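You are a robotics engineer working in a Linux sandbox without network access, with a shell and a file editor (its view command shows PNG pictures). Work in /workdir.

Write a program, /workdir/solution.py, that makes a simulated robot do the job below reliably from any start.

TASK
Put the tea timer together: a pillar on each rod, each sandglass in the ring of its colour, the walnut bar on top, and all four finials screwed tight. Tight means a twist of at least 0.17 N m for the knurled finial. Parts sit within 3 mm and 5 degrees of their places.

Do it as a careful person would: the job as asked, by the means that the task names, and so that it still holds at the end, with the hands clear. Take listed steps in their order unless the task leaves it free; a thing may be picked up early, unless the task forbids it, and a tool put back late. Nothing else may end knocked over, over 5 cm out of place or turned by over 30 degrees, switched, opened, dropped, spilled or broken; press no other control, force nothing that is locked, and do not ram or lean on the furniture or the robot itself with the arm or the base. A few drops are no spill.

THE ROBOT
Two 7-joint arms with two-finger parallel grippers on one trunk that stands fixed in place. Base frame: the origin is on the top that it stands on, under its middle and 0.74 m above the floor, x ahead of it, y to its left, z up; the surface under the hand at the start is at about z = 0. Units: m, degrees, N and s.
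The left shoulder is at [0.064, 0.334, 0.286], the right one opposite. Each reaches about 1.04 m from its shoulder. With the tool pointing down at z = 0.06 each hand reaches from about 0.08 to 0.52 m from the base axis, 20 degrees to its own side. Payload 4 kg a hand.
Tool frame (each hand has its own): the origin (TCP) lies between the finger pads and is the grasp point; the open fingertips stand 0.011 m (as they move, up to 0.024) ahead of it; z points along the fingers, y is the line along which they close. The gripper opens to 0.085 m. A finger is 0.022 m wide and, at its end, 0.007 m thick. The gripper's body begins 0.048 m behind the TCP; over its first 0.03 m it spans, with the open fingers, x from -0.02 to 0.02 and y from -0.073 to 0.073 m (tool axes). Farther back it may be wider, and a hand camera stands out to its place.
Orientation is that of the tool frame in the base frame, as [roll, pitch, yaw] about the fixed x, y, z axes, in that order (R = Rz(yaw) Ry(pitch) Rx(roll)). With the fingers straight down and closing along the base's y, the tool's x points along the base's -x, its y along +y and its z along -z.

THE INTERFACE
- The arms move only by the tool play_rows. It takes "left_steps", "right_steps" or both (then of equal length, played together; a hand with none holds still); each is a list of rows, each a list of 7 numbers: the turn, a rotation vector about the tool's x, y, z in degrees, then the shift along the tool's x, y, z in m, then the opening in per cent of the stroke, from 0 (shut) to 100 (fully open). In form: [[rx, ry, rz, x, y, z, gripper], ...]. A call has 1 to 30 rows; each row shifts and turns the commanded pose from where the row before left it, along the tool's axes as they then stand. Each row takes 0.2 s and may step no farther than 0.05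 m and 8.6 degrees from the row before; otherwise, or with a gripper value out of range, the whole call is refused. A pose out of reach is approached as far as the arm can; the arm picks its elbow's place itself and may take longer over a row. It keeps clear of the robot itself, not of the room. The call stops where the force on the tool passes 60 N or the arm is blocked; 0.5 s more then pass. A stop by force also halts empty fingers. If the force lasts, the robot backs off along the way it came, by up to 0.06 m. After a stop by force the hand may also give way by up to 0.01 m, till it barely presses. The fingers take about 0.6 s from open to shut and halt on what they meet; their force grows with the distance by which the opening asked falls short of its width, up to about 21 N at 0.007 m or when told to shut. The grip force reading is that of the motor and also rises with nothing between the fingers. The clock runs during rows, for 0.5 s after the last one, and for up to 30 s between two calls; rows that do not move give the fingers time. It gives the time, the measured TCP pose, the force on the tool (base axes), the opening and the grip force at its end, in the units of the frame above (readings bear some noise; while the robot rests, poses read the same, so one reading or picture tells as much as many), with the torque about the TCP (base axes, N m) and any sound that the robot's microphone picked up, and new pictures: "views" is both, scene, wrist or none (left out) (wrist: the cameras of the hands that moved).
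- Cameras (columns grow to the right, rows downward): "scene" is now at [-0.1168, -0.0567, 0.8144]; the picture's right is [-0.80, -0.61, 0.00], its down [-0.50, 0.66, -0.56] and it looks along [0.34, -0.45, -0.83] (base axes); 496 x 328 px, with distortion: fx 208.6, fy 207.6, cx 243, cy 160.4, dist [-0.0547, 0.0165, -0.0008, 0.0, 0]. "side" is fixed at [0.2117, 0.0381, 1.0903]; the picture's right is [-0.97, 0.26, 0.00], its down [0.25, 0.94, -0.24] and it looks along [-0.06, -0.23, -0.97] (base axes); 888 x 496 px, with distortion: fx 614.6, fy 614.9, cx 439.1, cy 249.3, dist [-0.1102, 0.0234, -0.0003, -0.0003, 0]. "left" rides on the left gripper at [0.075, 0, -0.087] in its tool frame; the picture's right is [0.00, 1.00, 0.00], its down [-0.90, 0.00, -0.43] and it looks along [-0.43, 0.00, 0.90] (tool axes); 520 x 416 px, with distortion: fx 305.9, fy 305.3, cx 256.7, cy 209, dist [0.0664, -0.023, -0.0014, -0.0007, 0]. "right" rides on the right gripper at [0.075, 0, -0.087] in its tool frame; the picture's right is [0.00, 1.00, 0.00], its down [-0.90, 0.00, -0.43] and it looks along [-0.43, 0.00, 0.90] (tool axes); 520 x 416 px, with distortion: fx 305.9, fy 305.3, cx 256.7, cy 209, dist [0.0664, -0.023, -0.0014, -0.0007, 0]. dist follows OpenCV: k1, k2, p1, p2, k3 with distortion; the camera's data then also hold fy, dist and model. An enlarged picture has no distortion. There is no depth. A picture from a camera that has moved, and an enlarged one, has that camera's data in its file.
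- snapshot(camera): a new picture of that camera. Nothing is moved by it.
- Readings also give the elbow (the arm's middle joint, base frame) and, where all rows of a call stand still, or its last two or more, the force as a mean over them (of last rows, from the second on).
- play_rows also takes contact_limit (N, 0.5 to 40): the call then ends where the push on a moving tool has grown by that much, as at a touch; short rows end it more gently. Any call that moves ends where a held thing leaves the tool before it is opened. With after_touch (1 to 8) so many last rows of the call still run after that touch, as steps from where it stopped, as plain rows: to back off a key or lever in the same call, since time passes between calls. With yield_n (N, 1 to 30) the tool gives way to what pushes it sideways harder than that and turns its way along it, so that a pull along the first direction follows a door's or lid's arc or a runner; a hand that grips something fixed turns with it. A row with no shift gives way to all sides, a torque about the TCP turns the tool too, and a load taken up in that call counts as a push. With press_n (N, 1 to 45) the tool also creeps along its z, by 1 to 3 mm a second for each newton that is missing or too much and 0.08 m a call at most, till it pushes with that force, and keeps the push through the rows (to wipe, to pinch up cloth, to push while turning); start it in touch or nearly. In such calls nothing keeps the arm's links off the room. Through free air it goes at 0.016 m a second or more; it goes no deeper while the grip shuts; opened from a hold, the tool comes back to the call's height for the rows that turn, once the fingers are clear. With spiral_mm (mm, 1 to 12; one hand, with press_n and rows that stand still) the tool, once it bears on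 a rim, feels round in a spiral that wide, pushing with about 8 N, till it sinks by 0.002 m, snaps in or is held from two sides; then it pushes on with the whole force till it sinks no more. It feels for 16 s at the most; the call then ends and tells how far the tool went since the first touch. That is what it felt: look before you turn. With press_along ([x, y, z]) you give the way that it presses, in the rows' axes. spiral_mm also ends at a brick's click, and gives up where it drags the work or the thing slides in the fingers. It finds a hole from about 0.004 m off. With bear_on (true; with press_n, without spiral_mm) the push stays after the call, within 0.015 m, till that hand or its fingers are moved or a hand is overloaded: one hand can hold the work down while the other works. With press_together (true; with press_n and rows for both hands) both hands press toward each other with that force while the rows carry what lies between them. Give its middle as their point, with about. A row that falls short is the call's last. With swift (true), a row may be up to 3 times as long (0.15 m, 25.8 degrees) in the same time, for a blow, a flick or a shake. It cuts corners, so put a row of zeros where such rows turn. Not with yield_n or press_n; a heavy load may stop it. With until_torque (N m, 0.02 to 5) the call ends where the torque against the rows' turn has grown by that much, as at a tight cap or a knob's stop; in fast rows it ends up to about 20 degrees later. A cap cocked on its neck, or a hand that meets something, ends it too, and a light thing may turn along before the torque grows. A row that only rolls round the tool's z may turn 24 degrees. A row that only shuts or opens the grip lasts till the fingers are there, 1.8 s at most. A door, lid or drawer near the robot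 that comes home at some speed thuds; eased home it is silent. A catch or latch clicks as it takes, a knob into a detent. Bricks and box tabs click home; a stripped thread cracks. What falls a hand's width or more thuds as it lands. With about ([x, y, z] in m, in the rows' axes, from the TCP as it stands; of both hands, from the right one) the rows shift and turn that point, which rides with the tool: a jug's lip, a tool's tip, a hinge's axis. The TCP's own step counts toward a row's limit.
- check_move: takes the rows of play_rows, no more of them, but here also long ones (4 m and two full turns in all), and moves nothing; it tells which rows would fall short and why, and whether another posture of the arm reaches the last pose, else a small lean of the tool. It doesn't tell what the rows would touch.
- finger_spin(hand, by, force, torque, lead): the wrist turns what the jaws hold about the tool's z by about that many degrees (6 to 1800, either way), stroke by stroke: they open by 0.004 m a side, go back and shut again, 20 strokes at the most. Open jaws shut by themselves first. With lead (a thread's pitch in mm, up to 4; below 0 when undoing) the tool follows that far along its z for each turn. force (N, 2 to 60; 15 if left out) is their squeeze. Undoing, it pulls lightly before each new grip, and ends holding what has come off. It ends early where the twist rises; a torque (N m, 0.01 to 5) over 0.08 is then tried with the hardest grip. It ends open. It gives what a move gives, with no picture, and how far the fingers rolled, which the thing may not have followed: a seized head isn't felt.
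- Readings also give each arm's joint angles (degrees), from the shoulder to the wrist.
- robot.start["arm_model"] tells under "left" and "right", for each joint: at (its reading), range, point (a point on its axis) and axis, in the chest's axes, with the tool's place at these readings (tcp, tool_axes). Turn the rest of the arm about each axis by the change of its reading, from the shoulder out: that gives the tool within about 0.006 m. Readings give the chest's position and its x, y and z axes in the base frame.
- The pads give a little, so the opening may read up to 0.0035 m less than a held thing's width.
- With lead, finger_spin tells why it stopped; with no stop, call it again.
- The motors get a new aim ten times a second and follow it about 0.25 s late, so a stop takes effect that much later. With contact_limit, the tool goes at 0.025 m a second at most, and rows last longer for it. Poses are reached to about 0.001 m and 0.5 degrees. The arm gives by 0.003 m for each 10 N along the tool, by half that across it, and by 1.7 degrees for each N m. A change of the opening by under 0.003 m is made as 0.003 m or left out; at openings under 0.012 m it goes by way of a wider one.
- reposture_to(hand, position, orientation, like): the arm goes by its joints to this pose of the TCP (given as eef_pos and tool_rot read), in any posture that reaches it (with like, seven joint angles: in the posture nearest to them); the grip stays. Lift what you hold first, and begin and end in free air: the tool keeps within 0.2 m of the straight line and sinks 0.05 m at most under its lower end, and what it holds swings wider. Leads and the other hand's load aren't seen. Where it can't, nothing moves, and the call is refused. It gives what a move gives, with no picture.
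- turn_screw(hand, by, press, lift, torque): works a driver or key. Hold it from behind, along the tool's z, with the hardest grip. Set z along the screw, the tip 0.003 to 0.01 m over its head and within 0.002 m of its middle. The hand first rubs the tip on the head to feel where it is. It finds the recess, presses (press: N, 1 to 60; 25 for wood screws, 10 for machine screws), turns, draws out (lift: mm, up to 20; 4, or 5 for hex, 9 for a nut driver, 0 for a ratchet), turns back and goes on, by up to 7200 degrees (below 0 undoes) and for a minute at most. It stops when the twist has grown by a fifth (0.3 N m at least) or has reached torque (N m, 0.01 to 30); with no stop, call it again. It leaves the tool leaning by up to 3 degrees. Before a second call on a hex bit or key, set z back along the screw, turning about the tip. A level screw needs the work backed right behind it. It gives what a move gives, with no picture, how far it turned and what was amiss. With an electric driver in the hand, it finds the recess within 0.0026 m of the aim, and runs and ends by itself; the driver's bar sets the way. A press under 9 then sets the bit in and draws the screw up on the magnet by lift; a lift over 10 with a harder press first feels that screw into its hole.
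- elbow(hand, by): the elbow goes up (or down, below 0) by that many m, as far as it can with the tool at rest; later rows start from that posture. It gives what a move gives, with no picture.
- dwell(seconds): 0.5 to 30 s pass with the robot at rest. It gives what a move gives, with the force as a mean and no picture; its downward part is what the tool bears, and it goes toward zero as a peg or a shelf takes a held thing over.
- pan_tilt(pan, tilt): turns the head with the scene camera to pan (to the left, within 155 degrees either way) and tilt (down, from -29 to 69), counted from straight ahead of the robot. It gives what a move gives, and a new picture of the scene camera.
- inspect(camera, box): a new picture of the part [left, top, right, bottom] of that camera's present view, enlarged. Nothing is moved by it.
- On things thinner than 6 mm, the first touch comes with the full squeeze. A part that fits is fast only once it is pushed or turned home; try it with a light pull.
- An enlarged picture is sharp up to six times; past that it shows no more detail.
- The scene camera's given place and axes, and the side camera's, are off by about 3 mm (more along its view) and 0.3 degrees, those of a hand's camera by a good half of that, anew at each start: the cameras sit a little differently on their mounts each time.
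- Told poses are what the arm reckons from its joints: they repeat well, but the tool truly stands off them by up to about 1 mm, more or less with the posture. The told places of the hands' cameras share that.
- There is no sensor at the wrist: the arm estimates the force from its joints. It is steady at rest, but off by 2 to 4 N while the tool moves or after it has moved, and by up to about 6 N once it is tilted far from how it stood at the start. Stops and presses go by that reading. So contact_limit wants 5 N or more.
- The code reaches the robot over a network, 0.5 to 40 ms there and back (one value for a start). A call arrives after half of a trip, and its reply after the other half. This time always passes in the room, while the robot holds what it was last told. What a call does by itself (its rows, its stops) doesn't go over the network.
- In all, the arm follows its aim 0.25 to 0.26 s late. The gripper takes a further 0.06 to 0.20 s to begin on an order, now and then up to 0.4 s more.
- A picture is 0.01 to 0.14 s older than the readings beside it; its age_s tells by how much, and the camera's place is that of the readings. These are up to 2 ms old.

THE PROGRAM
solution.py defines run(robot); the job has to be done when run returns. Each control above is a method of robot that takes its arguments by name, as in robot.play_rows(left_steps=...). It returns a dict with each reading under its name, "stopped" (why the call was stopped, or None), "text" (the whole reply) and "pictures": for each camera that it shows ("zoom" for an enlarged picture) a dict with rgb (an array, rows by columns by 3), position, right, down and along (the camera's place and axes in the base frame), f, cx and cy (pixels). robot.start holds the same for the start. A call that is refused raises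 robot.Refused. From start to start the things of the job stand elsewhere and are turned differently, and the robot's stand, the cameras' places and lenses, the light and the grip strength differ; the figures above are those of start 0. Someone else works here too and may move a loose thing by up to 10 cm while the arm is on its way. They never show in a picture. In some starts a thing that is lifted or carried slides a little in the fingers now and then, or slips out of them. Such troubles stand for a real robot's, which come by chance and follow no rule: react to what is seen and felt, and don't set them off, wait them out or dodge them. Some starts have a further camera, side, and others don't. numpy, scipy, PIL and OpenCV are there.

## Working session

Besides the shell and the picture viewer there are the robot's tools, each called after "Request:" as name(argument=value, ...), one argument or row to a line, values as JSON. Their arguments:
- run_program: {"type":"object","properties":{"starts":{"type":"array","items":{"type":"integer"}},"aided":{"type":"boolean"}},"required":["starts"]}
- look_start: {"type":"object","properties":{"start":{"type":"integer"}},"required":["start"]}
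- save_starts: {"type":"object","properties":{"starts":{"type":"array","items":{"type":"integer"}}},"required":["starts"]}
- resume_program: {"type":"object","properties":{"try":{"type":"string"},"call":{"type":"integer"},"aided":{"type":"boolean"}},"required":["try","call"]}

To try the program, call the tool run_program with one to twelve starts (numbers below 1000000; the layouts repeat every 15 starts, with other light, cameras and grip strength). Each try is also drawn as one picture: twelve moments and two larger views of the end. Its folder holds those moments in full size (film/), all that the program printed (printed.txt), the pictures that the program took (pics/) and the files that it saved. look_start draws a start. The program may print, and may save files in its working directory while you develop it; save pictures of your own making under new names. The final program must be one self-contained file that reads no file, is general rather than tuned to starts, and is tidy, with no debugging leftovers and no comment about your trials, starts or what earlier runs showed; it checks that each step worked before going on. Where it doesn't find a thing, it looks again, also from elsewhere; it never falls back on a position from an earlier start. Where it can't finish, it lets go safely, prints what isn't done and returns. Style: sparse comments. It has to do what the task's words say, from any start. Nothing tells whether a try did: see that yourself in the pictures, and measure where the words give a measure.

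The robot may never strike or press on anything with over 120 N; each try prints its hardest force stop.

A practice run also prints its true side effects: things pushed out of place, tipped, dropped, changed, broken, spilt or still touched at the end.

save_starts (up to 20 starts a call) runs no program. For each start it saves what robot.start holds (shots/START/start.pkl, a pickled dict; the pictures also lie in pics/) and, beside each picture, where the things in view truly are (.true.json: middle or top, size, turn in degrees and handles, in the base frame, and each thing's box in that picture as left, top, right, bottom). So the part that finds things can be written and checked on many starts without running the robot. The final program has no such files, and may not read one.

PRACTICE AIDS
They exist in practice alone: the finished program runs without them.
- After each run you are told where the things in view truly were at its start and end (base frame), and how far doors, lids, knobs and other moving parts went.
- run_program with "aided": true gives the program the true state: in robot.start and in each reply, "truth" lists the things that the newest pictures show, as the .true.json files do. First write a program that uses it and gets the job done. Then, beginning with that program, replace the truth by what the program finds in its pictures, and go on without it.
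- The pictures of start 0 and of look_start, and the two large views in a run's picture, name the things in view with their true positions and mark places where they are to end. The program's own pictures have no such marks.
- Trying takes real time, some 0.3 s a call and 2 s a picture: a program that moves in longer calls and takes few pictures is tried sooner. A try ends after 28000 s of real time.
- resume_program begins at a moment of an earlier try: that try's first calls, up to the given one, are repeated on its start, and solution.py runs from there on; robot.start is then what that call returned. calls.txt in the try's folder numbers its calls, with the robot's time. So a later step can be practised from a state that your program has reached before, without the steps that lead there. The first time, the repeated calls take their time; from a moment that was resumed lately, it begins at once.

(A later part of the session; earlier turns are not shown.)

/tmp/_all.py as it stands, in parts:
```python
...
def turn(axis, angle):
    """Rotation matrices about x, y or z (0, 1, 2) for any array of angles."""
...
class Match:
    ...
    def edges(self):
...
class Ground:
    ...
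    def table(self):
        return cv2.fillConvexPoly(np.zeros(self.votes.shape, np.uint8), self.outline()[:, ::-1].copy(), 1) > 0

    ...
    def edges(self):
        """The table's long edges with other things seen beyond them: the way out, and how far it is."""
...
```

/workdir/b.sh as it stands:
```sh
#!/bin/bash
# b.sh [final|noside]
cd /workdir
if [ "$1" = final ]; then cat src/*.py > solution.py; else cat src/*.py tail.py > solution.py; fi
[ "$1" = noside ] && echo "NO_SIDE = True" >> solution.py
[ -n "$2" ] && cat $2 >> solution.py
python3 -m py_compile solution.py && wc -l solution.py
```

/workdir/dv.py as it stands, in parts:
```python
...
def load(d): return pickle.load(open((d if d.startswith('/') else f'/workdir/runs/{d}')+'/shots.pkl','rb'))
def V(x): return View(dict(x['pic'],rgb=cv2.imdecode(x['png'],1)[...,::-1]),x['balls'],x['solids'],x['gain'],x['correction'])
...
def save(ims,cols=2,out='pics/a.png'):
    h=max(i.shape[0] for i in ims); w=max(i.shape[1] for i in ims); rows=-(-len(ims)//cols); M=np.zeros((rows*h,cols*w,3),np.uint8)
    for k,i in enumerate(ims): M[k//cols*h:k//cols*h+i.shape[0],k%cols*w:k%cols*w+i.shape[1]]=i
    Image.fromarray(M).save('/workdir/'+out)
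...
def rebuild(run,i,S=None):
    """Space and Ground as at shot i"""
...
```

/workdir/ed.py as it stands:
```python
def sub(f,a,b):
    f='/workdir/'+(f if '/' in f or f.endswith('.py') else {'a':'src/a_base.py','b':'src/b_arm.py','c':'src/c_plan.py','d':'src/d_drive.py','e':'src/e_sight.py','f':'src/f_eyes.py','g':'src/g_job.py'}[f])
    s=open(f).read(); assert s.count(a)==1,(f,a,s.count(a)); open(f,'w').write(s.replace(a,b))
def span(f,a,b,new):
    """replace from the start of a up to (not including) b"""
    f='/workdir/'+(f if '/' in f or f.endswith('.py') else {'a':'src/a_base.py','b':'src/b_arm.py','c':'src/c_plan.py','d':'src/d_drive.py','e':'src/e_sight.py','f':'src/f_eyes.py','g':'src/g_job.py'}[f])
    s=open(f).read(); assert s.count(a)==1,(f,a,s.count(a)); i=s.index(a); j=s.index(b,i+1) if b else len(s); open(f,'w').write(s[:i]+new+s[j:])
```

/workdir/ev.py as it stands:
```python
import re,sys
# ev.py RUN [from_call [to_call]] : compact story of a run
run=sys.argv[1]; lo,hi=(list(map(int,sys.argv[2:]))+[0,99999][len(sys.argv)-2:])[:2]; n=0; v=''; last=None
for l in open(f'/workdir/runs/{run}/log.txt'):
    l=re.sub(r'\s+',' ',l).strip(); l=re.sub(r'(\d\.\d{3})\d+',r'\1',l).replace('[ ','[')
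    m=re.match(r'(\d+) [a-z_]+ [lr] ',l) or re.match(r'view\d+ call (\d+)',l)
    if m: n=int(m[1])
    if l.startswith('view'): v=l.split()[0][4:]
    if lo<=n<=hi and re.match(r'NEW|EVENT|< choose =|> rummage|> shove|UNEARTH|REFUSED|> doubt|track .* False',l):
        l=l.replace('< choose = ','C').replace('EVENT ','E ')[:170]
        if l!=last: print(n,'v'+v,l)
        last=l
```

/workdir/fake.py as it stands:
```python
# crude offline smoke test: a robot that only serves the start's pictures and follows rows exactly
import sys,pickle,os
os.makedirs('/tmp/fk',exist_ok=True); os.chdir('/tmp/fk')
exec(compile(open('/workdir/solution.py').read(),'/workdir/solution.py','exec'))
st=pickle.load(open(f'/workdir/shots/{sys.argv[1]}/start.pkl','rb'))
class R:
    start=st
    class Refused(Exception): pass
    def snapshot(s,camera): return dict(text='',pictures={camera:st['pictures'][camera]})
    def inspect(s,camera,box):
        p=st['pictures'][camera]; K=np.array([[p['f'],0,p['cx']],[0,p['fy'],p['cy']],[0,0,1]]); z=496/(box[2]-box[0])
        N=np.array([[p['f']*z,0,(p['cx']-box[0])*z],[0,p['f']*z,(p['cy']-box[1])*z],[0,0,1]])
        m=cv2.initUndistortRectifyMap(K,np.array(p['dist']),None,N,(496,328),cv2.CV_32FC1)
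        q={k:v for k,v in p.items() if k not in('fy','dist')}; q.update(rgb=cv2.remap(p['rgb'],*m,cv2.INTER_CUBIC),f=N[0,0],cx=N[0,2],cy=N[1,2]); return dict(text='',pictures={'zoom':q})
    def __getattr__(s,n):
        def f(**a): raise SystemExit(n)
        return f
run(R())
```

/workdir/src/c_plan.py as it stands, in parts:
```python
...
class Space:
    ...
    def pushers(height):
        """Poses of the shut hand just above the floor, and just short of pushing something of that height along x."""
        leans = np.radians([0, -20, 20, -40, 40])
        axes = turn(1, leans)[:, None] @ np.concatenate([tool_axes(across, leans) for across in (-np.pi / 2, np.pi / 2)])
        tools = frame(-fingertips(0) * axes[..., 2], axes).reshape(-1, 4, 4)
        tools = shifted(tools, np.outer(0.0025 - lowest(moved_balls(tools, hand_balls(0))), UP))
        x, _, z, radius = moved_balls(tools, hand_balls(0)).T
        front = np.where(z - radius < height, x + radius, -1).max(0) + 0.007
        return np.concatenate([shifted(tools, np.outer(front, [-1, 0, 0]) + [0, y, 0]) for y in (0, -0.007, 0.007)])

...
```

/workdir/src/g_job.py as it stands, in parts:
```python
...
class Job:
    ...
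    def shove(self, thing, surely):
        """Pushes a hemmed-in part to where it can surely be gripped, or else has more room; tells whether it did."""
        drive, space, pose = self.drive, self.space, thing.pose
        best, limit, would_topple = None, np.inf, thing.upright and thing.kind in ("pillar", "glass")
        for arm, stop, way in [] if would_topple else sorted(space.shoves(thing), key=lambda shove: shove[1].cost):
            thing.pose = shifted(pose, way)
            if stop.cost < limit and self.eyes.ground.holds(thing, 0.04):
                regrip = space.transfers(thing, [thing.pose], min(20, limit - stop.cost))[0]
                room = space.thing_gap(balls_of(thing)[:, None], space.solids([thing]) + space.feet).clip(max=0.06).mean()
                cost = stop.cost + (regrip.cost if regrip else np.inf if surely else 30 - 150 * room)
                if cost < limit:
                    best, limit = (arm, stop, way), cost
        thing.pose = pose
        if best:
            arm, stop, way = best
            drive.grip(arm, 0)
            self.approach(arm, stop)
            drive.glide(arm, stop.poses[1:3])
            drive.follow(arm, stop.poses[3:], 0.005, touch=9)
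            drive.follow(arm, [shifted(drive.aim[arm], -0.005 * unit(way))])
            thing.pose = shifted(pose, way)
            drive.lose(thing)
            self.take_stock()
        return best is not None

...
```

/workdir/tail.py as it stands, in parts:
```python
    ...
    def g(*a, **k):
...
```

```bash
cd /workdir && python3 - <<'E'
from ed import *
sub('c',"        leans = np.radians([0, -20, 20, -40, 40])\n        axes = turn(1","        leans = np.radians([0, -11, 11, -24, 24, -40, 40])\n        axes = turn(1")
sub('g',"""                cost = stop.cost + (regrip.cost if regrip else np.inf if surely else 30 - 150 * room)
""","""                hope = np.inf if surely else 40 - 150 * room - 50 * np.linalg.norm(way)
                cost = stop.cost + (regrip.cost if regrip else hope)
""")
E
./b.sh dev x3.py; timeout 500 python3 fake.py 0 | tail -3
```

```text
2295 solution.py
calls 13 cpu 14 
reposture_to
```

Request:
run_program(
  starts=[42,43,44,45,46,47,49,54],
  aided=true,
)

```text
start 42: the program ran to its end; ended at 1467 s after 848 calls; force stops 0; side effects: timer pillar was dropped, not set down; timer finial was dropped, not set down; timer pillar was dropped, not set down; picture: runs/024_start42/film.png
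truly, at the start (base frame, m): brass pillar middle [0.109, -0.194, 0.055], turned -49.0 degrees; brass pillar middle [0.153, -0.156, 0.055], turned -49.0 degrees; brass pillar middle [0.197, -0.118, 0.055], turned -49.0 degrees; brass pillar middle [0.24, -0.08, 0.055], turned -49.0 degrees; green sandglass middle [0.126, 0.041, 0.048], turned -60.0 degrees; yellow sandglass middle [-0.036, -0.193, 0.048], turned -42.0 degrees; red sandglass middle [0.075, -0.103, 0.048], turned -74.0 degrees; walnut top bar middle [0.513, -0.474, 0.021], turned -27.0 degrees; knurled finial middle [0.306, -0.524, 0.013], turned -7.0 degrees; knurled finial middle [0.362, -0.54, 0.013], turned -57.0 degrees; knurled finial middle [0.33, -0.454, 0.013], turned -11.0 degrees; knurled finial middle [0.246, -0.533, 0.013], turned -33.0 degrees; bar rest middle [0.513, -0.474, 0.007], turned -27.0 degrees; marble timer base middle [0.251, -0.308, 0.067], turned -45.0 degrees
truly, at the end (base frame, m): brass pillar middle [0.273, -0.329, 0.067], turned -71.0 degrees; brass pillar middle [0.23, -0.286, 0.067], turned -89.0 degrees; brass pillar middle [0.316, -0.371, 0.067], turned -116.0 degrees; brass pillar middle [0.187, -0.244, 0.067], turned 136.0 degrees; green sandglass middle [0.209, -0.266, 0.065], turned 30.0 degrees; yellow sandglass middle [0.251, -0.307, 0.065], turned 16.0 degrees; red sandglass middle [0.294, -0.35, 0.065], turned 166.0 degrees; walnut top bar middle [0.252, -0.308, 0.116], turned -45.0 degrees; knurled finial middle [0.187, -0.245, 0.141], turned 153.0 degrees; knurled finial middle [0.315, -0.371, 0.141], turned 26.0 degrees; knurled finial middle [0.273, -0.329, 0.141], turned -9.0 degrees; knurled finial middle [0.23, -0.287, 0.141], turned 27.0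 degrees; marble timer base middle [0.251, -0.308, 0.067], turned -45.0 degrees; pillar holder middle [0.175, -0.137, 0.016], turned -49.0 degrees; bar rest middle [0.512, -0.474, 0.007], turned -27.0 degrees; copper pipe middle [-0.152, 0.025, 0.108], turned -45.0 degrees
DROPS p p g f f f
The tea timer is put together.
calls 848 cpu 382

start 43: the program ran to its end; ended at 1716 s after 831 calls; force stops 0; side effects: none; picture: runs/024_start43/film.png
truly, at the start (base frame, m): brass pillar middle [0.049, 0.179, 0.055], turned -93.0 degrees; brass pillar middle [0.107, 0.176, 0.055], turned -93.0 degrees; brass pillar middle [0.165, 0.173, 0.055], turned -93.0 degrees; brass pillar middle [0.223, 0.171, 0.055], turned -93.0 degrees; green sandglass middle [0.221, 0.288, 0.048], turned -86.0 degrees; yellow sandglass middle [0.147, 0.255, 0.048], turned -53.0 degrees; red sandglass middle [0.209, 0.353, 0.048], turned -77.0 degrees; walnut top bar middle [0.192, -0.272, 0.021], turned -87.0 degrees; knurled finial middle [-0.013, -0.166, 0.013], turned -71.0 degrees; knurled finial middle [0.067, -0.24, 0.013], turned -113.0 degrees; knurled finial middle [-0.014, -0.101, 0.013], turned -97.0 degrees; knurled finial middle [0.115, -0.259, 0.013], turned -96.0 degrees; marble timer base middle [0.16, 0.005, 0.067], turned -90.0 degrees; teak slat middle [0.335, 0.655, 0.021], turned -90.0 degrees; teak slat middle [0.26, 0.655, 0.021], turned -90.0 degrees; copper pipe middle [0.11, 0.525, 0.108], turned -90.0 degrees
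truly, at the end (base frame, m): brass pillar middle [0.16, 0.035, 0.067], turned 115.0 degrees; brass pillar middle [0.16, -0.025, 0.067], turned -63.0 degrees; brass pillar middle [0.16, -0.085, 0.067], turned -151.0 degrees; brass pillar middle [0.161, 0.095, 0.067], turned -100.0 degrees; green sandglass middle [0.16, 0.065, 0.065], turned -53.0 degrees; yellow sandglass middle [0.16, 0.004, 0.065], turned 67.0 degrees; red sandglass middle [0.257, -0.242, 0.014], turned -16.0 degrees; walnut top bar middle [0.161, 0.005, 0.116], turned -90.0 degrees; knurled finial middle [0.16, -0.085, 0.141], turned -26.0 degrees; knurled finial middle [0.16, 0.035, 0.141], turned 118.0 degrees; knurled finial middle [0.16, 0.095, 0.141], turned -97.0 degrees; knurled finial middle [0.16, -0.025, 0.141], turned -179.0 degrees; marble timer base middle [0.16, 0.005, 0.067], turned -90.0 degrees; pillar holder middle [0.136, 0.174, 0.016], turned -92.0 degrees; bar rest middle [0.192, -0.272, 0.007], turned -87.0 degrees
DROPS p p p g g !686
The tea timer is put together.
calls 831 cpu 478

start 44: the program ran to its end; ended at 1409 s after 769 calls; force stops 0; side effects: timer pillar was dropped, not set down; timer bar was dropped, not set down; timer finial was dropped, not set down; picture: runs/024_start44/film.png
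truly, at the start (base frame, m): brass pillar middle [0.126, -0.175, 0.055], turned -44.0 degrees; brass pillar middle [0.166, -0.134, 0.055], turned -44.0 degrees; brass pillar middle [0.207, -0.092, 0.055], turned -44.0 degrees; brass pillar middle [0.247, -0.05, 0.055], turned -44.0 degrees; green sandglass middle [0.111, 0.031, 0.048], turned -67.0 degrees; yellow sandglass middle [0.022, -0.197, 0.048], turned -39.0 degrees; red sandglass middle [0.128, -0.035, 0.048], turned -79.0 degrees; walnut top bar middle [0.491, -0.453, 0.021], turned -17.0 degrees; knurled finial middle [0.261, -0.516, 0.013], turned -72.0 degrees; knurled finial middle [0.313, -0.614, 0.013], turned -50.0 degrees; knurled finial middle [0.332, -0.499, 0.013], turned -67.0 degrees; knurled finial middle [0.4, -0.579, 0.013], turned -65.0 degrees; bar rest middle [0.491, -0.453, 0.007], turned -17.0 degrees; pillar holder middle [0.186, -0.113, 0.016], turned -44.0 degrees; marble timer base middle [0.251, -0.308, 0.067], turned -45.0 degrees
truly, at the end (base frame, m): brass pillar middle [0.188, -0.245, 0.067], turned 17.0 degrees; walnut top bar middle [0.252, -0.307, 0.116], turned -45.0 degrees; knurled finial middle [0.124, -0.29, 0.011], turned 173.0 degrees; knurled finial middle [0.273, -0.329, 0.141], turned -5.0 degrees; knurled finial middle [0.23, -0.287, 0.141], turned -22.0 degrees; knurled finial middle [0.315, -0.371, 0.141], turned -49.0 degrees; marble timer base middle [0.251, -0.308, 0.067], turned -45.0 degrees; pillar holder middle [0.186, -0.113, 0.016], turned -44.0 degrees; bar rest middle [0.491, -0.453, 0.007], turned -17.0 degrees
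DROPS p p p g b f !769
The tea timer is put together.
calls 769 cpu 426

start 45: the program ran to its end; ended at 3306 s after 1235 calls; force stops 4, the hardest at 154 N; side effects: timer pillar was dropped, not set down; timer pillar was dropped, not set down; picture: runs/024_start45/film.png
truly, at the start (base frame, m): brass pillar middle [0.069, -0.222, 0.055], turned -41.0 degrees; brass pillar middle [0.108, -0.178, 0.055], turned -41.0 degrees; brass pillar middle [0.146, -0.135, 0.055], turned -41.0 degrees; brass pillar middle [0.184, -0.091, 0.055], turned -41.0 degrees; green sandglass middle [0.135, -0.03, 0.048], turned -67.0 degrees; yellow sandglass middle [-0.08, -0.229, 0.048], turned -60.0 degrees; red sandglass middle [0.03, -0.125, 0.048], turned -44.0 degrees; walnut top bar middle [0.482, -0.443, 0.021], turned -53.0 degrees; knurled finial middle [0.33, -0.534, 0.013], turned -64.0 degrees; knurled finial middle [0.437, -0.581, 0.013], turned -29.0 degrees; knurled finial middle [0.266, -0.465, 0.013], turned -46.0 degrees; knurled finial middle [0.306, -0.594, 0.013], turned -58.0 degrees; bar rest middle [0.482, -0.443, 0.007], turned -53.0 degrees
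truly, at the end (base frame, m): brass pillar middle [0.229, -0.286, 0.067], turned -63.0 degrees; brass pillar middle [0.714, -0.116, 0.008], turned 19.0 degrees; brass pillar middle [0.187, -0.244, 0.067], turned -129.0 degrees; brass pillar middle [0.314, -0.371, 0.067], turned -109.0 degrees; green sandglass middle [0.359, 0.244, 0.014], turned 45.0 degrees; yellow sandglass middle [-0.08, -0.229, 0.048], turned -60.0 degrees; red sandglass middle [0.03, -0.125, 0.048], turned -44.0 degrees; walnut top bar middle [0.482, -0.443, 0.021], turned -53.0 degrees; knurled finial middle [0.437, -0.581, 0.013], turned -29.0 degrees; knurled finial middle [0.266, -0.465, 0.013], turned -46.0 degrees; knurled finial middle [0.306, -0.594, 0.013], turned -58.0 degrees; copper pipe middle [-0.152, 0.025, 0.108], turned -45.0 degrees; pipe holder middle [-0.152, 0.025, 0.023], turned -45.0 degrees; pillar holder middle [0.127, -0.156, 0.016], turned -41.0 degrees; blue filter middle [-0.219, 0.078, 0.017], turned -45.0 degrees; teak slat middle [-0.138, 0.223, 0.021], turned -45.0 degrees
DROPS p p p p p !1088 g
Not done: green sandglass, yellow sandglass, red sandglass, walnut bar, finial, finial, finial, finial
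calls 1235 cpu 1112

start 46: the program ran to its end; ended at 3362 s after 1322 calls; force stops 0; side effects: none; picture: runs/024_start46/film.png
truly, at the start (base frame, m): brass pillar middle [0.087, 0.185, 0.055], turned -90.0 degrees; brass pillar middle [0.145, 0.185, 0.055], turned -90.0 degrees; brass pillar middle [0.203, 0.185, 0.055], turned -90.0 degrees; brass pillar middle [0.261, 0.185, 0.055], turned -90.0 degrees; green sandglass middle [0.141, 0.377, 0.048], turned -95.0 degrees; yellow sandglass middle [0.014, 0.196, 0.048], turned -106.0 degrees; red sandglass middle [0.219, 0.341, 0.048], turned -82.0 degrees; walnut top bar middle [0.313, -0.286, 0.021], turned -92.0 degrees; knurled finial middle [-0.023, -0.102, 0.013], turned -72.0 degrees; knurled finial middle [0.01, -0.25, 0.013], turned -108.0 degrees; knurled finial middle [0.169, -0.198, 0.013], turned -84.0 degrees; knurled finial middle [0.246, -0.142, 0.013], turned -127.0 degrees; teak slat middle [0.335, 0.655, 0.021], turned -90.0 degrees; marble timer base middle [0.16, 0.005, 0.067], turned -90.0 degrees; teak slat middle [0.26, 0.655, 0.021], turned -90.0 degrees; pillar holder middle [0.174, 0.185, 0.016], turned -90.0 degrees
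truly, at the end (base frame, m): brass pillar middle [0.16, -0.084, 0.067], turned 30.0 degrees; brass pillar middle [0.16, -0.025, 0.067], turned -76.0 degrees; brass pillar middle [0.16, 0.035, 0.067], turned -75.0 degrees; brass pillar middle [0.159, 0.095, 0.067], turned -84.0 degrees; green sandglass middle [0.141, 0.377, 0.048], turned -95.0 degrees; yellow sandglass middle [0.135, -0.025, 0.037], turned 158.0 degrees; red sandglass middle [0.219, 0.341, 0.048], turned -82.0 degrees; walnut top bar middle [0.313, -0.286, 0.021], turned -92.0 degrees; knurled finial middle [-0.023, -0.102, 0.013], turned -72.0 degrees; knurled finial middle [0.01, -0.25, 0.013], turned -108.0 degrees; knurled finial middle [0.169, -0.198, 0.013], turned -84.0 degrees; knurled finial middle [0.246, -0.142, 0.013], turned -127.0 degrees; marble timer base middle [0.16, 0.005, 0.067], turned -90.0 degrees; pillar holder middle [0.174, 0.185, 0.016], turned -90.0 degrees; bar rest middle [0.313, -0.286, 0.007], turned -92.0 degrees
DROPS p g
Not done: green sandglass, yellow sandglass, red sandglass, walnut bar, finial, finial, finial, finial
calls 1322 cpu 1193

start 47: the program ran to its end; ended at 1441 s after 807 calls; force stops 0; side effects: timer finial was dropped, not set down; timer finial was dropped, not set down; timer bar was dropped, not set down; picture: runs/024_start47/film.png
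truly, at the start (base frame, m): brass pillar middle [0.078, -0.186, 0.055], turned -42.0 degrees; brass pillar middle [0.117, -0.143, 0.055], turned -42.0 degrees; brass pillar middle [0.156, -0.1, 0.055], turned -42.0 degrees; brass pillar middle [0.194, -0.057, 0.055], turned -42.0 degrees; green sandglass middle [0.129, 0.037, 0.048], turned -17.0 degrees; yellow sandglass middle [-0.009, -0.278, 0.048], turned -16.0 degrees; red sandglass middle [0.067, -0.062, 0.048], turned -56.0 degrees; walnut top bar middle [0.48, -0.426, 0.021], turned -62.0 degrees; knurled finial middle [0.297, -0.477, 0.013], turned -77.0 degrees; knurled finial middle [0.458, -0.562, 0.013], turned -45.0 degrees; knurled finial middle [0.331, -0.539, 0.013], turned -20.0 degrees; knurled finial middle [0.262, -0.518, 0.013], turned -46.0 degrees; bar rest middle [0.48, -0.426, 0.007], turned -62.0 degrees; marble timer base middle [0.251, -0.308, 0.067], turned -45.0 degrees
truly, at the end (base frame, m): brass pillar middle [0.185, -0.243, 0.067], turned -102.0 degrees; brass pillar middle [0.229, -0.286, 0.067], turned -44.0 degrees; brass pillar middle [0.315, -0.369, 0.067], turned -109.0 degrees; green sandglass middle [0.207, -0.264, 0.065], turned 37.0 degrees; yellow sandglass middle [0.251, -0.307, 0.065], turned 171.0 degrees; red sandglass middle [0.294, -0.348, 0.065], turned 120.0 degrees; walnut top bar middle [0.25, -0.306, 0.116], turned -44.0 degrees; knurled finial middle [0.229, -0.285, 0.141], turned -33.0 degrees; knurled finial middle [0.272, -0.327, 0.141], turned -71.0 degrees; knurled finial middle [0.315, -0.369, 0.141], turned 10.0 degrees; knurled finial middle [0.259, -0.485, 0.013], turned -89.0 degrees; marble timer base middle [0.25, -0.306, 0.067],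 turned -44.0 degrees; bar rest middle [0.48, -0.426, 0.007], turned -62.0 degrees; pillar holder middle [0.136, -0.122, 0.016], turned -42.0 degrees
DROPS p g b b f f !807
The tea timer is put together.
calls 807 cpu 414

start 49: the program ran to its end; ended at 1216 s after 688 calls; force stops 0; side effects: none; picture: runs/024_start49/film.png
truly, at the start (base frame, m): brass pillar middle [0.078, -0.148, 0.055], turned -46.0 degrees; brass pillar middle [0.119, -0.107, 0.055], turned -46.0 degrees; brass pillar middle [0.161, -0.067, 0.055], turned -46.0 degrees; brass pillar middle [0.202, -0.026, 0.055], turned -46.0 degrees; green sandglass middle [0.099, 0.002, 0.048], turned -61.0 degrees; yellow sandglass middle [-0.022, -0.198, 0.048], turned -59.0 degrees; red sandglass middle [0.05, -0.221, 0.048], turned -17.0 degrees; walnut top bar middle [0.468, -0.348, 0.021], turned -62.0 degrees; knurled finial middle [0.221, -0.54, 0.013], turned -38.0 degrees; knurled finial middle [0.47, -0.547, 0.013], turned -54.0 degrees; knurled finial middle [0.363, -0.465, 0.013], turned -34.0 degrees; knurled finial middle [0.322, -0.556, 0.013], turned -70.0 degrees; bar rest middle [0.468, -0.348, 0.007], turned -62.0 degrees; marble timer base middle [0.251, -0.308, 0.067], turned -45.0 degrees; pillar holder middle [0.14, -0.087, 0.016], turned -46.0 degrees
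truly, at the end (base frame, m): brass pillar middle [0.187, -0.244, 0.067], turned 89.0 degrees; brass pillar middle [0.272, -0.329, 0.067], turned -178.0 degrees; brass pillar middle [0.23, -0.285, 0.067], turned -52.0 degrees; green sandglass middle [0.209, -0.265, 0.065], turned -91.0 degrees; yellow sandglass middle [0.251, -0.308, 0.065], turned 1.0 degrees; red sandglass middle [0.293, -0.349, 0.065], turned -153.0 degrees; walnut top bar middle [0.251, -0.308, 0.116], turned -45.0 degrees; knurled finial middle [0.187, -0.244, 0.141], turned 45.0 degrees; knurled finial middle [0.314, -0.371, 0.141], turned -47.0 degrees; knurled finial middle [0.272, -0.328, 0.141], turned -23.0 degrees; knurled finial middle [0.229, -0.286, 0.141], turned -17.0 degrees; marble timer base middle [0.251, -0.307, 0.067], turned -45.0 degrees; pillar holder middle [0.14, -0.088, 0.016], turned -46.0 degrees; bar rest middle [0.477, -0.351, 0.007], turned -62.0 degrees; copper pipe middle [-0.152, 0.025, 0.108], turned -45.0 degrees
DROPS p p b b f
The tea timer is put together.
calls 688 cpu 279

start 54: the program ran to its end; ended at 3346 s after 1574 calls; force stops 0; side effects: timer finial was dropped, not set down; timer finial was dropped, not set down; timer pillar was dropped, not set down; picture: runs/024_start54/film.png
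truly, at the start (base frame, m): brass pillar middle [0.06, 0.16, 0.055], turned -94.0 degrees; brass pillar middle [0.118, 0.155, 0.055], turned -94.0 degrees; brass pillar middle [0.176, 0.151, 0.055], turned -94.0 degrees; brass pillar middle [0.234, 0.146, 0.055], turned -94.0 degrees; green sandglass middle [0.308, 0.173, 0.048], turned -63.0 degrees; yellow sandglass middle [0.035, 0.248, 0.048], turned -118.0 degrees; red sandglass middle [0.194, 0.269, 0.048], turned -64.0 degrees; walnut top bar middle [0.292, -0.303, 0.021], turned -88.0 degrees; knurled finial middle [0.065, -0.189, 0.013], turned -88.0 degrees; knurled finial middle [0.02, -0.259, 0.013], turned -101.0 degrees; knurled finial middle [0.124, -0.265, 0.013], turned -54.0 degrees; knurled finial middle [0.068, -0.254, 0.013], turned -76.0 degrees; bar rest middle [0.292, -0.303, 0.007], turned -88.0 degrees; teak slat middle [0.335, 0.555, 0.021], turned -90.0 degrees; copper pipe middle [0.11, 0.425, 0.108], turned -90.0 degrees; teak slat middle [0.26, 0.555, 0.021], turned -90.0 degrees
truly, at the end (base frame, m): brass pillar middle [0.16, -0.126, 0.067], turned -30.0 degrees; brass pillar middle [0.064, 0.019, 0.008], turned -128.0 degrees; brass pillar middle [0.161, -0.006, 0.067], turned -72.0 degrees; brass pillar middle [0.16, -0.186, 0.067], turned 33.0 degrees; green sandglass middle [0.161, -0.035, 0.065], turned -56.0 degrees; yellow sandglass middle [0.16, -0.096, 0.065], turned -95.0 degrees; red sandglass middle [0.161, -0.155, 0.065], turned -4.0 degrees; walnut top bar middle [0.16, -0.095, 0.116], turned -90.0 degrees; knurled finial middle [0.16, -0.066, 0.141], turned 62.0 degrees; knurled finial middle [0.034, -0.271, 0.011], turned -140.0 degrees; knurled finial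 middle [0.183, -0.224, 0.013], turned 70.0 degrees; knurled finial middle [0.068, -0.254, 0.013], turned -76.0 degrees; bar rest middle [0.292, -0.303, 0.007], turned -88.0 degrees; marble timer base middle [0.16, -0.096, 0.067], turned -90.0 degrees; copper pipe middle [0.11, 0.425, 0.108], turned -90.0 degrees; pillar holder middle [0.147, 0.153, 0.016], turned -94.0 degrees
DROPS p p p !582 g f f f f !1151 !1206
Not done: finial
calls 1574 cpu 1488
```

```bash
cd /workdir; grep -n -E "stopped.*(force|blocked)" runs/024_start45/log.txt | sed 's/  */ /g' | cut -c1-330 | head; python3 ev.py 024_start45 | cut -c1-160 | awk 'NR>14' | head -70
```

```text
115: 49 play_rows r 98.0 [0.3152, -0.3714, 0.1019] [179.8, 0.2, -7.5] F [0.0, -1.1, -0.1] T 0.12 gap 0.016 gf 42.7 {'contact_limit': 6.0} ["stopped in row 10 (right hand): the force on the tool changed by as much as was asked; the commanded pose now lies on the row's line, as far along as the tool got"] 
657: 238 play_rows r 565.1 [0.171, -0.2179, 0.2158] [-179.9, 47.2, 119.9] F [-0.5, -0.9, -1.7] T 0.18 gap 0.016 gf 42.5 {'contact_limit': 6.0} ["stopped in row 4 (right hand): the force on the tool changed by as much as was asked; the commanded pose now lies on the row's line, as far along as the tool got"] 
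658: 239 play_rows r 566.1 [0.171, -0.2178, 0.2157] [-179.9, 47.2, 119.9] F [-0.6, -0.5, -2.1] T 0.18 gap 0.016 gf 43.2 {'contact_limit': 6.0} ["stopped in row 2 (right hand): the force on the tool changed by as much as was asked; the commanded pose now lies on the row's line, as far along as the tool got"] 
666: 243 play_rows r 569.4 [0.1709, -0.2179, 0.2156] [-179.9, 47.2, 120.0] F [1.1, -1.6, -0.7] T -0.11 gap 0.016 gf 42.8 {'contact_limit': 6.0} ["stopped in row 4 (right hand): the force on the tool changed by as much as was asked; the commanded pose now lies on the row's line, as far along as the tool got"] 
667: 244 play_rows r 570.4 [0.1709, -0.2177, 0.2157] [-179.9, 47.2, 120.0] F [0.9, -2.3, -0.7] T 0.02 gap 0.016 gf 42.7 {'contact_limit': 6.0} ["stopped in row 2 (right hand): the force on the tool changed by as much as was asked; the commanded pose now lies on the row's line, as far along as the tool got"] 
672: 246 play_rows r 581.4 [0.1727, -0.2151, 0.2049] [-177.9, 47.2, 122.0] F [0.5, -2.1, -1.7] T 0.02 gap 0.016 gf 43.1 {'contact_limit': 6.0} ["stopped in row 2 (right hand): the force on the tool changed by as much as was asked; the commanded pose now lies on the row's line, as far along as the tool got"] 
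673: 247 play_rows r 582.4 [0.1728, -0.2152, 0.2049] [-177.9, 47.2, 122.0] F [0.4, -1.9, -1.3] T 0.02 gap 0.016 gf 42.7 {'contact_limit': 6.0} ["stopped in row 2 (right hand): the force on the tool changed by as much as was asked; the commanded pose now lies on the row's line, as far along as the tool got"] 
682: 251 play_rows r 586.3 [0.171, -0.2176, 0.2159] [179.8, 44.1, 119.9] F [0.0, -1.3, -1.0] T 0.1 gap 0.016 gf 42.3 {'contact_limit': 6.0} ["stopped in row 4 (right hand): the force on the tool changed by as much as was asked; the commanded pose now lies on the row's line, as far along as the tool got"] 
683: 252 play_rows r 587.3 [0.1709, -0.2174, 0.2159] [179.8, 44.1, 119.9] F [-0.7, -1.4, -1.0] T 0.19 gap 0.016 gf 43.3 {'contact_limit': 6.0} ["stopped in row 2 (right hand): the force on the tool changed by as much as was asked; the commanded pose now lies on the row's line, as far along as the tool got"] 
688: 254 play_rows r 594.7 [0.1724, -0.2166, 0.2056] [-179.4, 44.9, 119.6] F [0.1, -1.3, -1.9] T 0.15 gap 0.016 gf 42.7 {'contact_limit': 6.0} ["stopped in row 2 (right hand): the force on the tool changed by as much as was asked; the commanded pose now lies on the row's line, as far along as the tool got"] 
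1 v0 NEW <finial [0.439 -0.579 0. ] tilt 0.0 yaw -0.0 sc 0.73/1.00>
29 v9 C(<pillar [0.180 -0.090 0.012 ] tilt 0.2 yaw 48.9 sc 0.35/0.75>, plan(right,cost 0.8,lean 0), slot(pillar,0.09), None) [2.7s]
54 v17 C(<pillar [0.146 -0.133 0.012 ] tilt 0.3 yaw 48.9 sc 0.33/0.73>, plan(left,cost 1.0,lean 0), slot(pillar,-0.03), None) [2.2s]
70 v20 E INJECT pillar 0.08 [0.17 -0.2 0.24]
70 v20 E Trouble the pillar slipped out of the fingers
84 v24 > rummage([0.174 -0.195 0. ], 4)
94 v27 UNEARTH pillar [25, 26, 27] [0.174 -0.195 0. ] YES sc 0.67 tilt 0 true [0.151, -0.146, 0.075] tilt 0 yaw -45.0 err [1. 0. -0.]
94 v27 C(<pillar [0.151 -0.145 0.032 ] tilt 0.0 yaw 68.4 sc 0.67/0.92>, plan(left,cost 1.1,lean 0), slot(pillar,-0.09), None) [2.8s]
108 v30 E INJECT pillar 0.3 [0.17 -0.21 0.24]
108 v30 E Trouble the pillar slipped out of the fingers
122 v34 > rummage([0.173 -0.208 0. ], 4)
128 v37 UNEARTH pillar [35, 36, 37] [0.174 -0.208 0. ] YES sc 0.59 tilt 90 true [0.178, -0.125, 0.039] tilt 90 yaw -8.0 err [0. -0. 1.]
128 v37 C(<pillar [0.172 -0.167 0.04 ] tilt 90.0 yaw -8.5 sc 0.59/1.00>, plan(left,cost 6.8,lean 40), slot(pillar,-0.09), None) [1.8s]
141 v39 E INJECT pillar lift [0.18 -0.11 0.19]
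141 v39 E Trouble the pillar slipped out of the fingers
155 v43 > rummage([0.177 -0.123 0. ], 4)
162 v46 UNEARTH pillar [44, 45, 46] [0.177 -0.124 0. ] no sc 0.26 tilt 153 true [0.108, -0.178, 0.055] tilt 0 yaw -41.0 err [76. 85. -18.]
164 v47 UNEARTH pillar [44, 45, 46, 47] [0.177 -0.124 0. ] no sc 0.29 tilt 15 true [0.108, -0.178, 0.055] tilt 0 yaw -41.0 err [9. -3. 18.]
164 v47 > rummage([0.126 -0.156 -0. ], 4)
174 v50 UNEARTH pillar [48, 49, 50] [0.127 -0.157 -0. ] no sc 0.26 tilt 2 true [0.069, -0.222, 0.055] tilt 0 yaw -41.0 err [5. -1. 5.]
176 v51 UNEARTH pillar [48, 49, 50, 51] [0.127 -0.157 -0. ] no sc 0.23 tilt 7 true [0.069, -0.222, 0.055] tilt 0 yaw -41.0 err [8. -0. 5.]
176 v51 > rummage([0.252 -0.306 0. ], 4)
182 v54 UNEARTH pillar [52, 53, 54] [0.253 -0.306 0. ] no sc 0.36 tilt 91 true [0.069, -0.222, 0.055] tilt 0 yaw -41.0 err [43. -4. -29.]
185 v55 UNEARTH pillar [52, 53, 54, 55] [0.253 -0.306 0. ] no sc 0.37 tilt 2 true [0.108, -0.178, 0.055] tilt 0 yaw -41.0 err [8. -2. 3.]
185 v55 > rummage([0.267 -0.443 0.043 ], 4)
192 v58 UNEARTH pillar [56, 57, 58] [0.268 -0.444 0.043] no sc 0.26 tilt 18 true [0.314, -0.371, 0.067] tilt 0 yaw -109.0 err [1. -205. -7.]
194 v59 UNEARTH pillar [56, 57, 58, 59] [0.268 -0.444 0.043] no sc 0.23 tilt 20 true [0.314, -0.371, 0.067] tilt 0 yaw -109.0 err [-1. -206. -13.]
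194 v59 > rummage([0.485 -0.441 0. ], 4)
200 v62 UNEARTH pillar [60, 61, 62] [0.485 -0.441 0. ] no sc 0.15 tilt 58 true [0.646, -0.341, 0.008] tilt 90 yaw -26.0 err [-26. -257. 13.]
202 v63 UNEARTH pillar [60, 61, 62, 63] [0.485 -0.441 0. ] no sc 0.25 tilt 66 true [0.646, -0.341, 0.008] tilt 90 yaw -26.0 err [4. -249. -1.]
202 v63 > rummage([0.648 -0.341 0.008 ], 4)
211 v66 UNEARTH pillar [64, 65, 66] [0.648 -0.342 0.008] YES sc 0.67 tilt 90 true [0.646, -0.341, 0.008] tilt 90 yaw -26.0 err [1. -2. -0.]
211 v66 C(<pillar [0.666 -0.304 0.008 ] tilt 90.0 yaw 153.8 sc 0.67/1.00>, plan(right,cost 1.9,lean 50), slot(pillar,-0.09), None)
222 v69 E gauge pillar True [0.5 0.5 2. ] [-0. 7. -0.]
239 v72 E jam pillar 107.5
244 v73 E jam pillar 107.4
245 v73 E spiral
247 v73 E jam pillar 96.6
249 v74 E gauge pillar True [-3.7 -0.8 2.2] [0. -3. -0.]
252 v74 E jam pillar 107.1
253 v74 E spiral
255 v74 E jam pillar 96.6
263 v75 E jam pillar 107.1
264 v75 E spiral
266 v75 E jam pillar 93.5
266 v75 E Trouble the pillar would not go into its place
293 v82 > rummage([0.257 -0.177 0.043 ], 4)
299 v85 UNEARTH pillar [83, 84, 85] [0.257 -0.178 0.043] YES sc 0.54 tilt 0 true [0.258, -0.177, 0.043] tilt 180 yaw -13.0 err [-1. -0. 0.]
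299 v85 C(<pillar [0.257 -0.177 0. ] tilt 0.0 yaw -89.5 sc 0.54/1.00>, plan(left,cost 1.1,lean 0), slot(pillar,-0.09), None) [3.1s]
311 v87 E INJECT pillar lift [0.26 -0.18 0.24]
311 v87 E Trouble the pillar slipped out of the fingers
325 v91 > rummage([0.350 -0.105 0.008 ], 4)
331 v94 UNEARTH pillar [92, 93, 94] [0.35 -0.106 0.008] YES sc 0.66 tilt 90 true [0.35, -0.106, 0.008] tilt 90 yaw 8.0 err [0. 0. -0.]
331 v94 C(<pillar [0.355 -0.148 0.008 ] tilt 90.0 yaw -172.7 sc 0.66/1.00>, plan(left,cost 1.7,lean 50), slot(pillar,-0.09), None)
353 v99 E gauge pillar True [-0.1 0.3 3.3] [-0. -2. 0.]
358 v100 E jam pillar 107.6
365 v101 E jam pillar 107.8
366 v101 E spiral
368 v101 E jam pillar 105.7
370 v102 E gauge pillar True [1.6 0.7 -5. ] [-0. 3. 0.]
376 v102 E jam pillar 108.6
377 v102 E spiral
381 v103 C(<pillar [0.105 -0.177 0.012 ] tilt 0.6 yaw 48.9 sc 0.34/0.73>, plan(left,cost 1.2,lean 0), slot(pillar,-0.03), None) [1.5s]
397 v106 E INJECT pillar 0.8 [0.23 -0.29 0.24]
397 v106 E Trouble the pillar slipped out of the fingers
411 v110 > rummage([0.23 -0.286 0. ], 4)
421 v113 UNEARTH pillar [111, 112, 113] [0.23 -0.286 0. ] no sc 0.25 tilt 90 true [0.187, -0.244, 0.067] tilt 180 yaw -129.0 err [-12. 91. -42.]
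425 v114 UNEARTH pillar [111, 112, 113, 114] [0.23 -0.286 0. ] no sc 0.20 tilt 90 true [0.187, -0.244, 0.067] tilt 180 yaw -129.0 err [-12. 91. -42.]
425 v114 > rummage([0.342 -0.438 0.043 ], 4)
432 v117 UNEARTH pillar [115, 116, 117] [0.343 -0.439 0.043] no sc 0.26 tilt 149 true [0.314, -0.371, 0.067] tilt 0 yaw -109.0 err [9. -210. -19.]Exception ignored on flushing sys.stdout:
BrokenPipeError: [Errno 32] Broken pipe
```

```bash
cd /workdir && grep -E "stopped" runs/024_start45/log.txt | grep -v "as much as was asked\|left the tool" | sed 's/  */ /g' | cut -c1-330 | head -12; python3 ev.py 024_start45 430 | grep -v "rummage\| no sc" | cut -c1-150 | head -50
```

```text
 245 play_rows r 580.4 [0.1727, -0.2149, 0.2049] [-177.9, 47.2, 122.1] F [0.3, -2.1, -1.7] T 0.04 gap 0.016 gf 42.9 {'spiral_mm': 3.0} ['the right tool went since the first touch: [0.0016, 0.0024, -0.0105]', 'stopped in row 3 (right hand): it sank and bears again, or is held from two sides; the commanded pose is now the measured
 253 play_rows r 593.7 [0.1724, -0.2165, 0.2056] [-179.4, 44.9, 119.6] F [-0.1, -1.5, -2.0] T 0.16 gap 0.016 gf 43.0 {'spiral_mm': 3.0} ['the right tool went since the first touch: [0.0015, 0.0008, -0.0103]', 'stopped in row 3 (right hand): it sank and bears again, or is held from two sides; the commanded pose is now the measure
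 264 play_rows r 610.5 [0.1726, -0.2206, 0.203] [179.3, 43.7, 120.0] F [0.1, -1.4, -1.1] T 0.05 gap 0.016 gf 43.1 {'spiral_mm': 3.0} ['the right tool went since the first touch: [0.0011, -0.0037, -0.0129]', 'stopped in row 3 (right hand): it sank and bears again, or is held from two sides; the commanded pose is now the measured 
 1144 reposture_to r 3228.3 [0.46, 0.0911, 0.2308] [-171.1, -51.1, 116.7] F [0.5, -1.6, 0.6] T 0.12 gap 0.0399 gf 0.0 ['stops so far: 1, the hardest at 154 N', 'stopped (right hand): the force on the tool passed its limit at 154 N (the readings are from after the stop); the commanded pose is now the measured one'] [21.6, 48.6, -
 < approach raised Trouble('stopped (right hand): the force on the tool passed its limit at 154 N (the readings are from after the stop); the commanded pose is now the measured one')
 EVENT Trouble stopped (right hand): the force on the tool passed its limit at 154 N (the readings are from after the stop); 
< take raised Trouble('stopped (right hand): the force on the tool passed its limit at 154 N (the readings are from after the stop); the commanded pose is now the measured one')
> recover(stopped (right hand): the force on the tool passed its limit at 154 N (the readings are from after the stop); the commanded pose is now the measured one)
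 1164 reposture_to r 3250.6 [0.4547, 0.0934, 0.2111] [-178.7, -27.3, 122.5] F [1.1, -0.3, 2.4] T -0.08 gap 0.0399 gf 0.1 ['stops so far: 2, the hardest at 154 N', 'stopped (right hand): the force on the tool passed its limit at 60 N (the readings are from after the stop); the commanded pose is now the measured one'] [32.7, 40.9,
 < approach raised Trouble('stopped (right hand): the force on the tool passed its limit at 60 N (the readings are from after the stop); the commanded pose is now the measured one')
 EVENT Trouble stopped (right hand): the force on the tool passed its limit at 60 N (the readings are from after the stop); t
< take raised Trouble('stopped (right hand): the force on the tool passed its limit at 60 N (the readings are from after the stop); the commanded pose is now the measured one')
695 v190 C(<pillar [0.069 -0.220 0.012 ] tilt 0.5 yaw 48.8 sc 0.48/0.73>, plan(right,cost 2.6,lean 30), slot(pillar,-0.03), None)
1024 v315 track finial False sc 0.11/0.85 at [0.329 -0.535 -0. ] d [0. 0. 0.] tilt 0.0
1088 v341 UNEARTH pillar [339, 340, 341] [0.427 -0.544 0.043] YES sc 0.41 tilt 83 true [0.314, -0.371, 0.067] tilt 0 yaw -109.0 err [245. -308. -60.]
1088 v341 > shove(<pillar [0.531 -0.711 0.001] tilt 83.1 yaw 7.9 sc 0.41/1.00>)
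1088 v341 E GIVEUP no way was found to bring a pillar to its place
1088 v341 C(<green sandglass [0.135 -0.030 -0. ] tilt 0.0 yaw -0.0 sc 0.78/1.00>, plan(left,cost 0.2,lean 0), slot(glass,-0.06), None)
1102 v344 E INJECT green sandglass 0.08 [0.16 -0.11 0.25]
1102 v344 E Trouble the green sandglass slipped out of the fingers
1122 v351 UNEARTH green sandglass [349, 350, 351] [0.332 0.221 0.014] YES sc 0.56 tilt 90 true [0.359, 0.244, 0.014] tilt 90 yaw 45.0 err [1. 0. -0.]
1122 v351 C(<green sandglass [0.326 0.278 0.014 ] tilt 90.0 yaw 43.7 sc 0.56/1.00>, plan(left,cost 7.2,lean 30), None, [0.42 -0.02 0. ]) [4.7s]
1127 v352 E Trouble the left hand met something on its way
1140 v356 C(<green sandglass [0.325 0.277 0.014 ] tilt 90.0 yaw 44.8 sc 0.56/1.00>, plan(right,cost 12.8,lean 60), slot(glass,-0.06), None) [1.0s]
1144 v356 E Trouble stopped (right hand): the force on the tool passed its limit at 154 N (the readings are from after the stop);
1157 v360 C(<green sandglass [0.327 0.278 0.014 ] tilt 90.0 yaw 45.0 sc 0.56/1.00>, plan(right,cost 5.2,lean 0), None, [0.426 0.067 0.014 ]) [4.1s]
1164 v360 E Trouble stopped (right hand): the force on the tool passed its limit at 60 N (the readings are from after the stop); t
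1177 v364 C(<green sandglass [0.327 0.278 0.014 ] tilt 90.0 yaw 45.0 sc 0.56/1.00>, plan(left,cost 10.5,lean 0), None, [0.426 0.067 0.014 ]) [1.8s]
1184 v364 E Trouble stopped (left hand): the force on the tool passed its limit at 80 N (the readings are from after the stop); th
1197 v368 C(<green sandglass [0.326 0.277 0.014 ] tilt 90.0 yaw 44.9 sc 0.56/1.00>, plan(right,cost 13.9,lean 50), slot(glass,-0.06), None)
1202 v368 E Trouble stopped (right hand): the force on the tool passed its limit at 81 N (the readings are from after the stop); t
1203 v369 track finial False sc 0.10/0.84 at [0.436 -0.581 -0. ] d [0. 0. 0.] tilt 0.0
1215 v372 C(<green sandglass [0.327 0.278 0.014 ] tilt 90.0 yaw 45.0 sc 0.56/1.00>, plan(right,cost 6.4,lean 10), None, [0.426 0.067 0.014 ]) [3.3s]
1220 v372 E Trouble stopped (right hand): the arm was blocked (hand on something outside); the commanded pose is now the measured
1221 v373 track finial False sc 0.00/0.64 at [0.331 -0.533 -0. ] d [0. 0. 0.] tilt 0.0
1233 v376 C(<green sandglass [0.326 0.278 0.014 ] tilt 90.0 yaw 44.9 sc 0.56/1.00>, plan(right,cost 14.1,lean 40), slot(glass,-0.06), None)
1235 v376 E Trouble stopped (right hand): the arm was blocked (hand on something outside); the commanded pose is now the measured
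```

```bash
cd /workdir && ls -la runs/024_start45/shots.pkl && cat > t25.py <<'E'
from dv import *
run,i=sys.argv[1],int(sys.argv[2]); S=load(run); sp,g=rebuild(run,i,S); print(g.edges().round(3)); print(sp.bounds[32:],sp.normals[:,32:])
im=np.dstack([np.where(g.votes<0,200,0),np.where(g.votes>0,200,0),g.table()*120]).astype(np.uint8)[::-1,::-1]
ims=[cv2.resize(im,None,fx=2.7,fy=2.7,interpolation=0)]+[np.clip(V(S[int(k)]).rgb,0,255).astype(np.uint8) for k in sys.argv[3:]]
save([cv2.resize(x,None,fx=520/x.shape[1],fy=520/x.shape[1]) for x in ims],3)
E
python3 t25.py 024_start45 356 349 350 351 353 354
```

```text
-rw-r--r-- 1 agent agent 30589161 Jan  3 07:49 runs/024_start45/shots.pkl
[[ 0.827  0.562  1.164]
 [-0.969 -0.248  0.303]
 [-0.707 -0.707  0.233]
 [ 0.635 -0.773  0.879]]
[1.1644 0.8793] [[ 0.8275  0.6347]
 [ 0.5615 -0.7727]]
```

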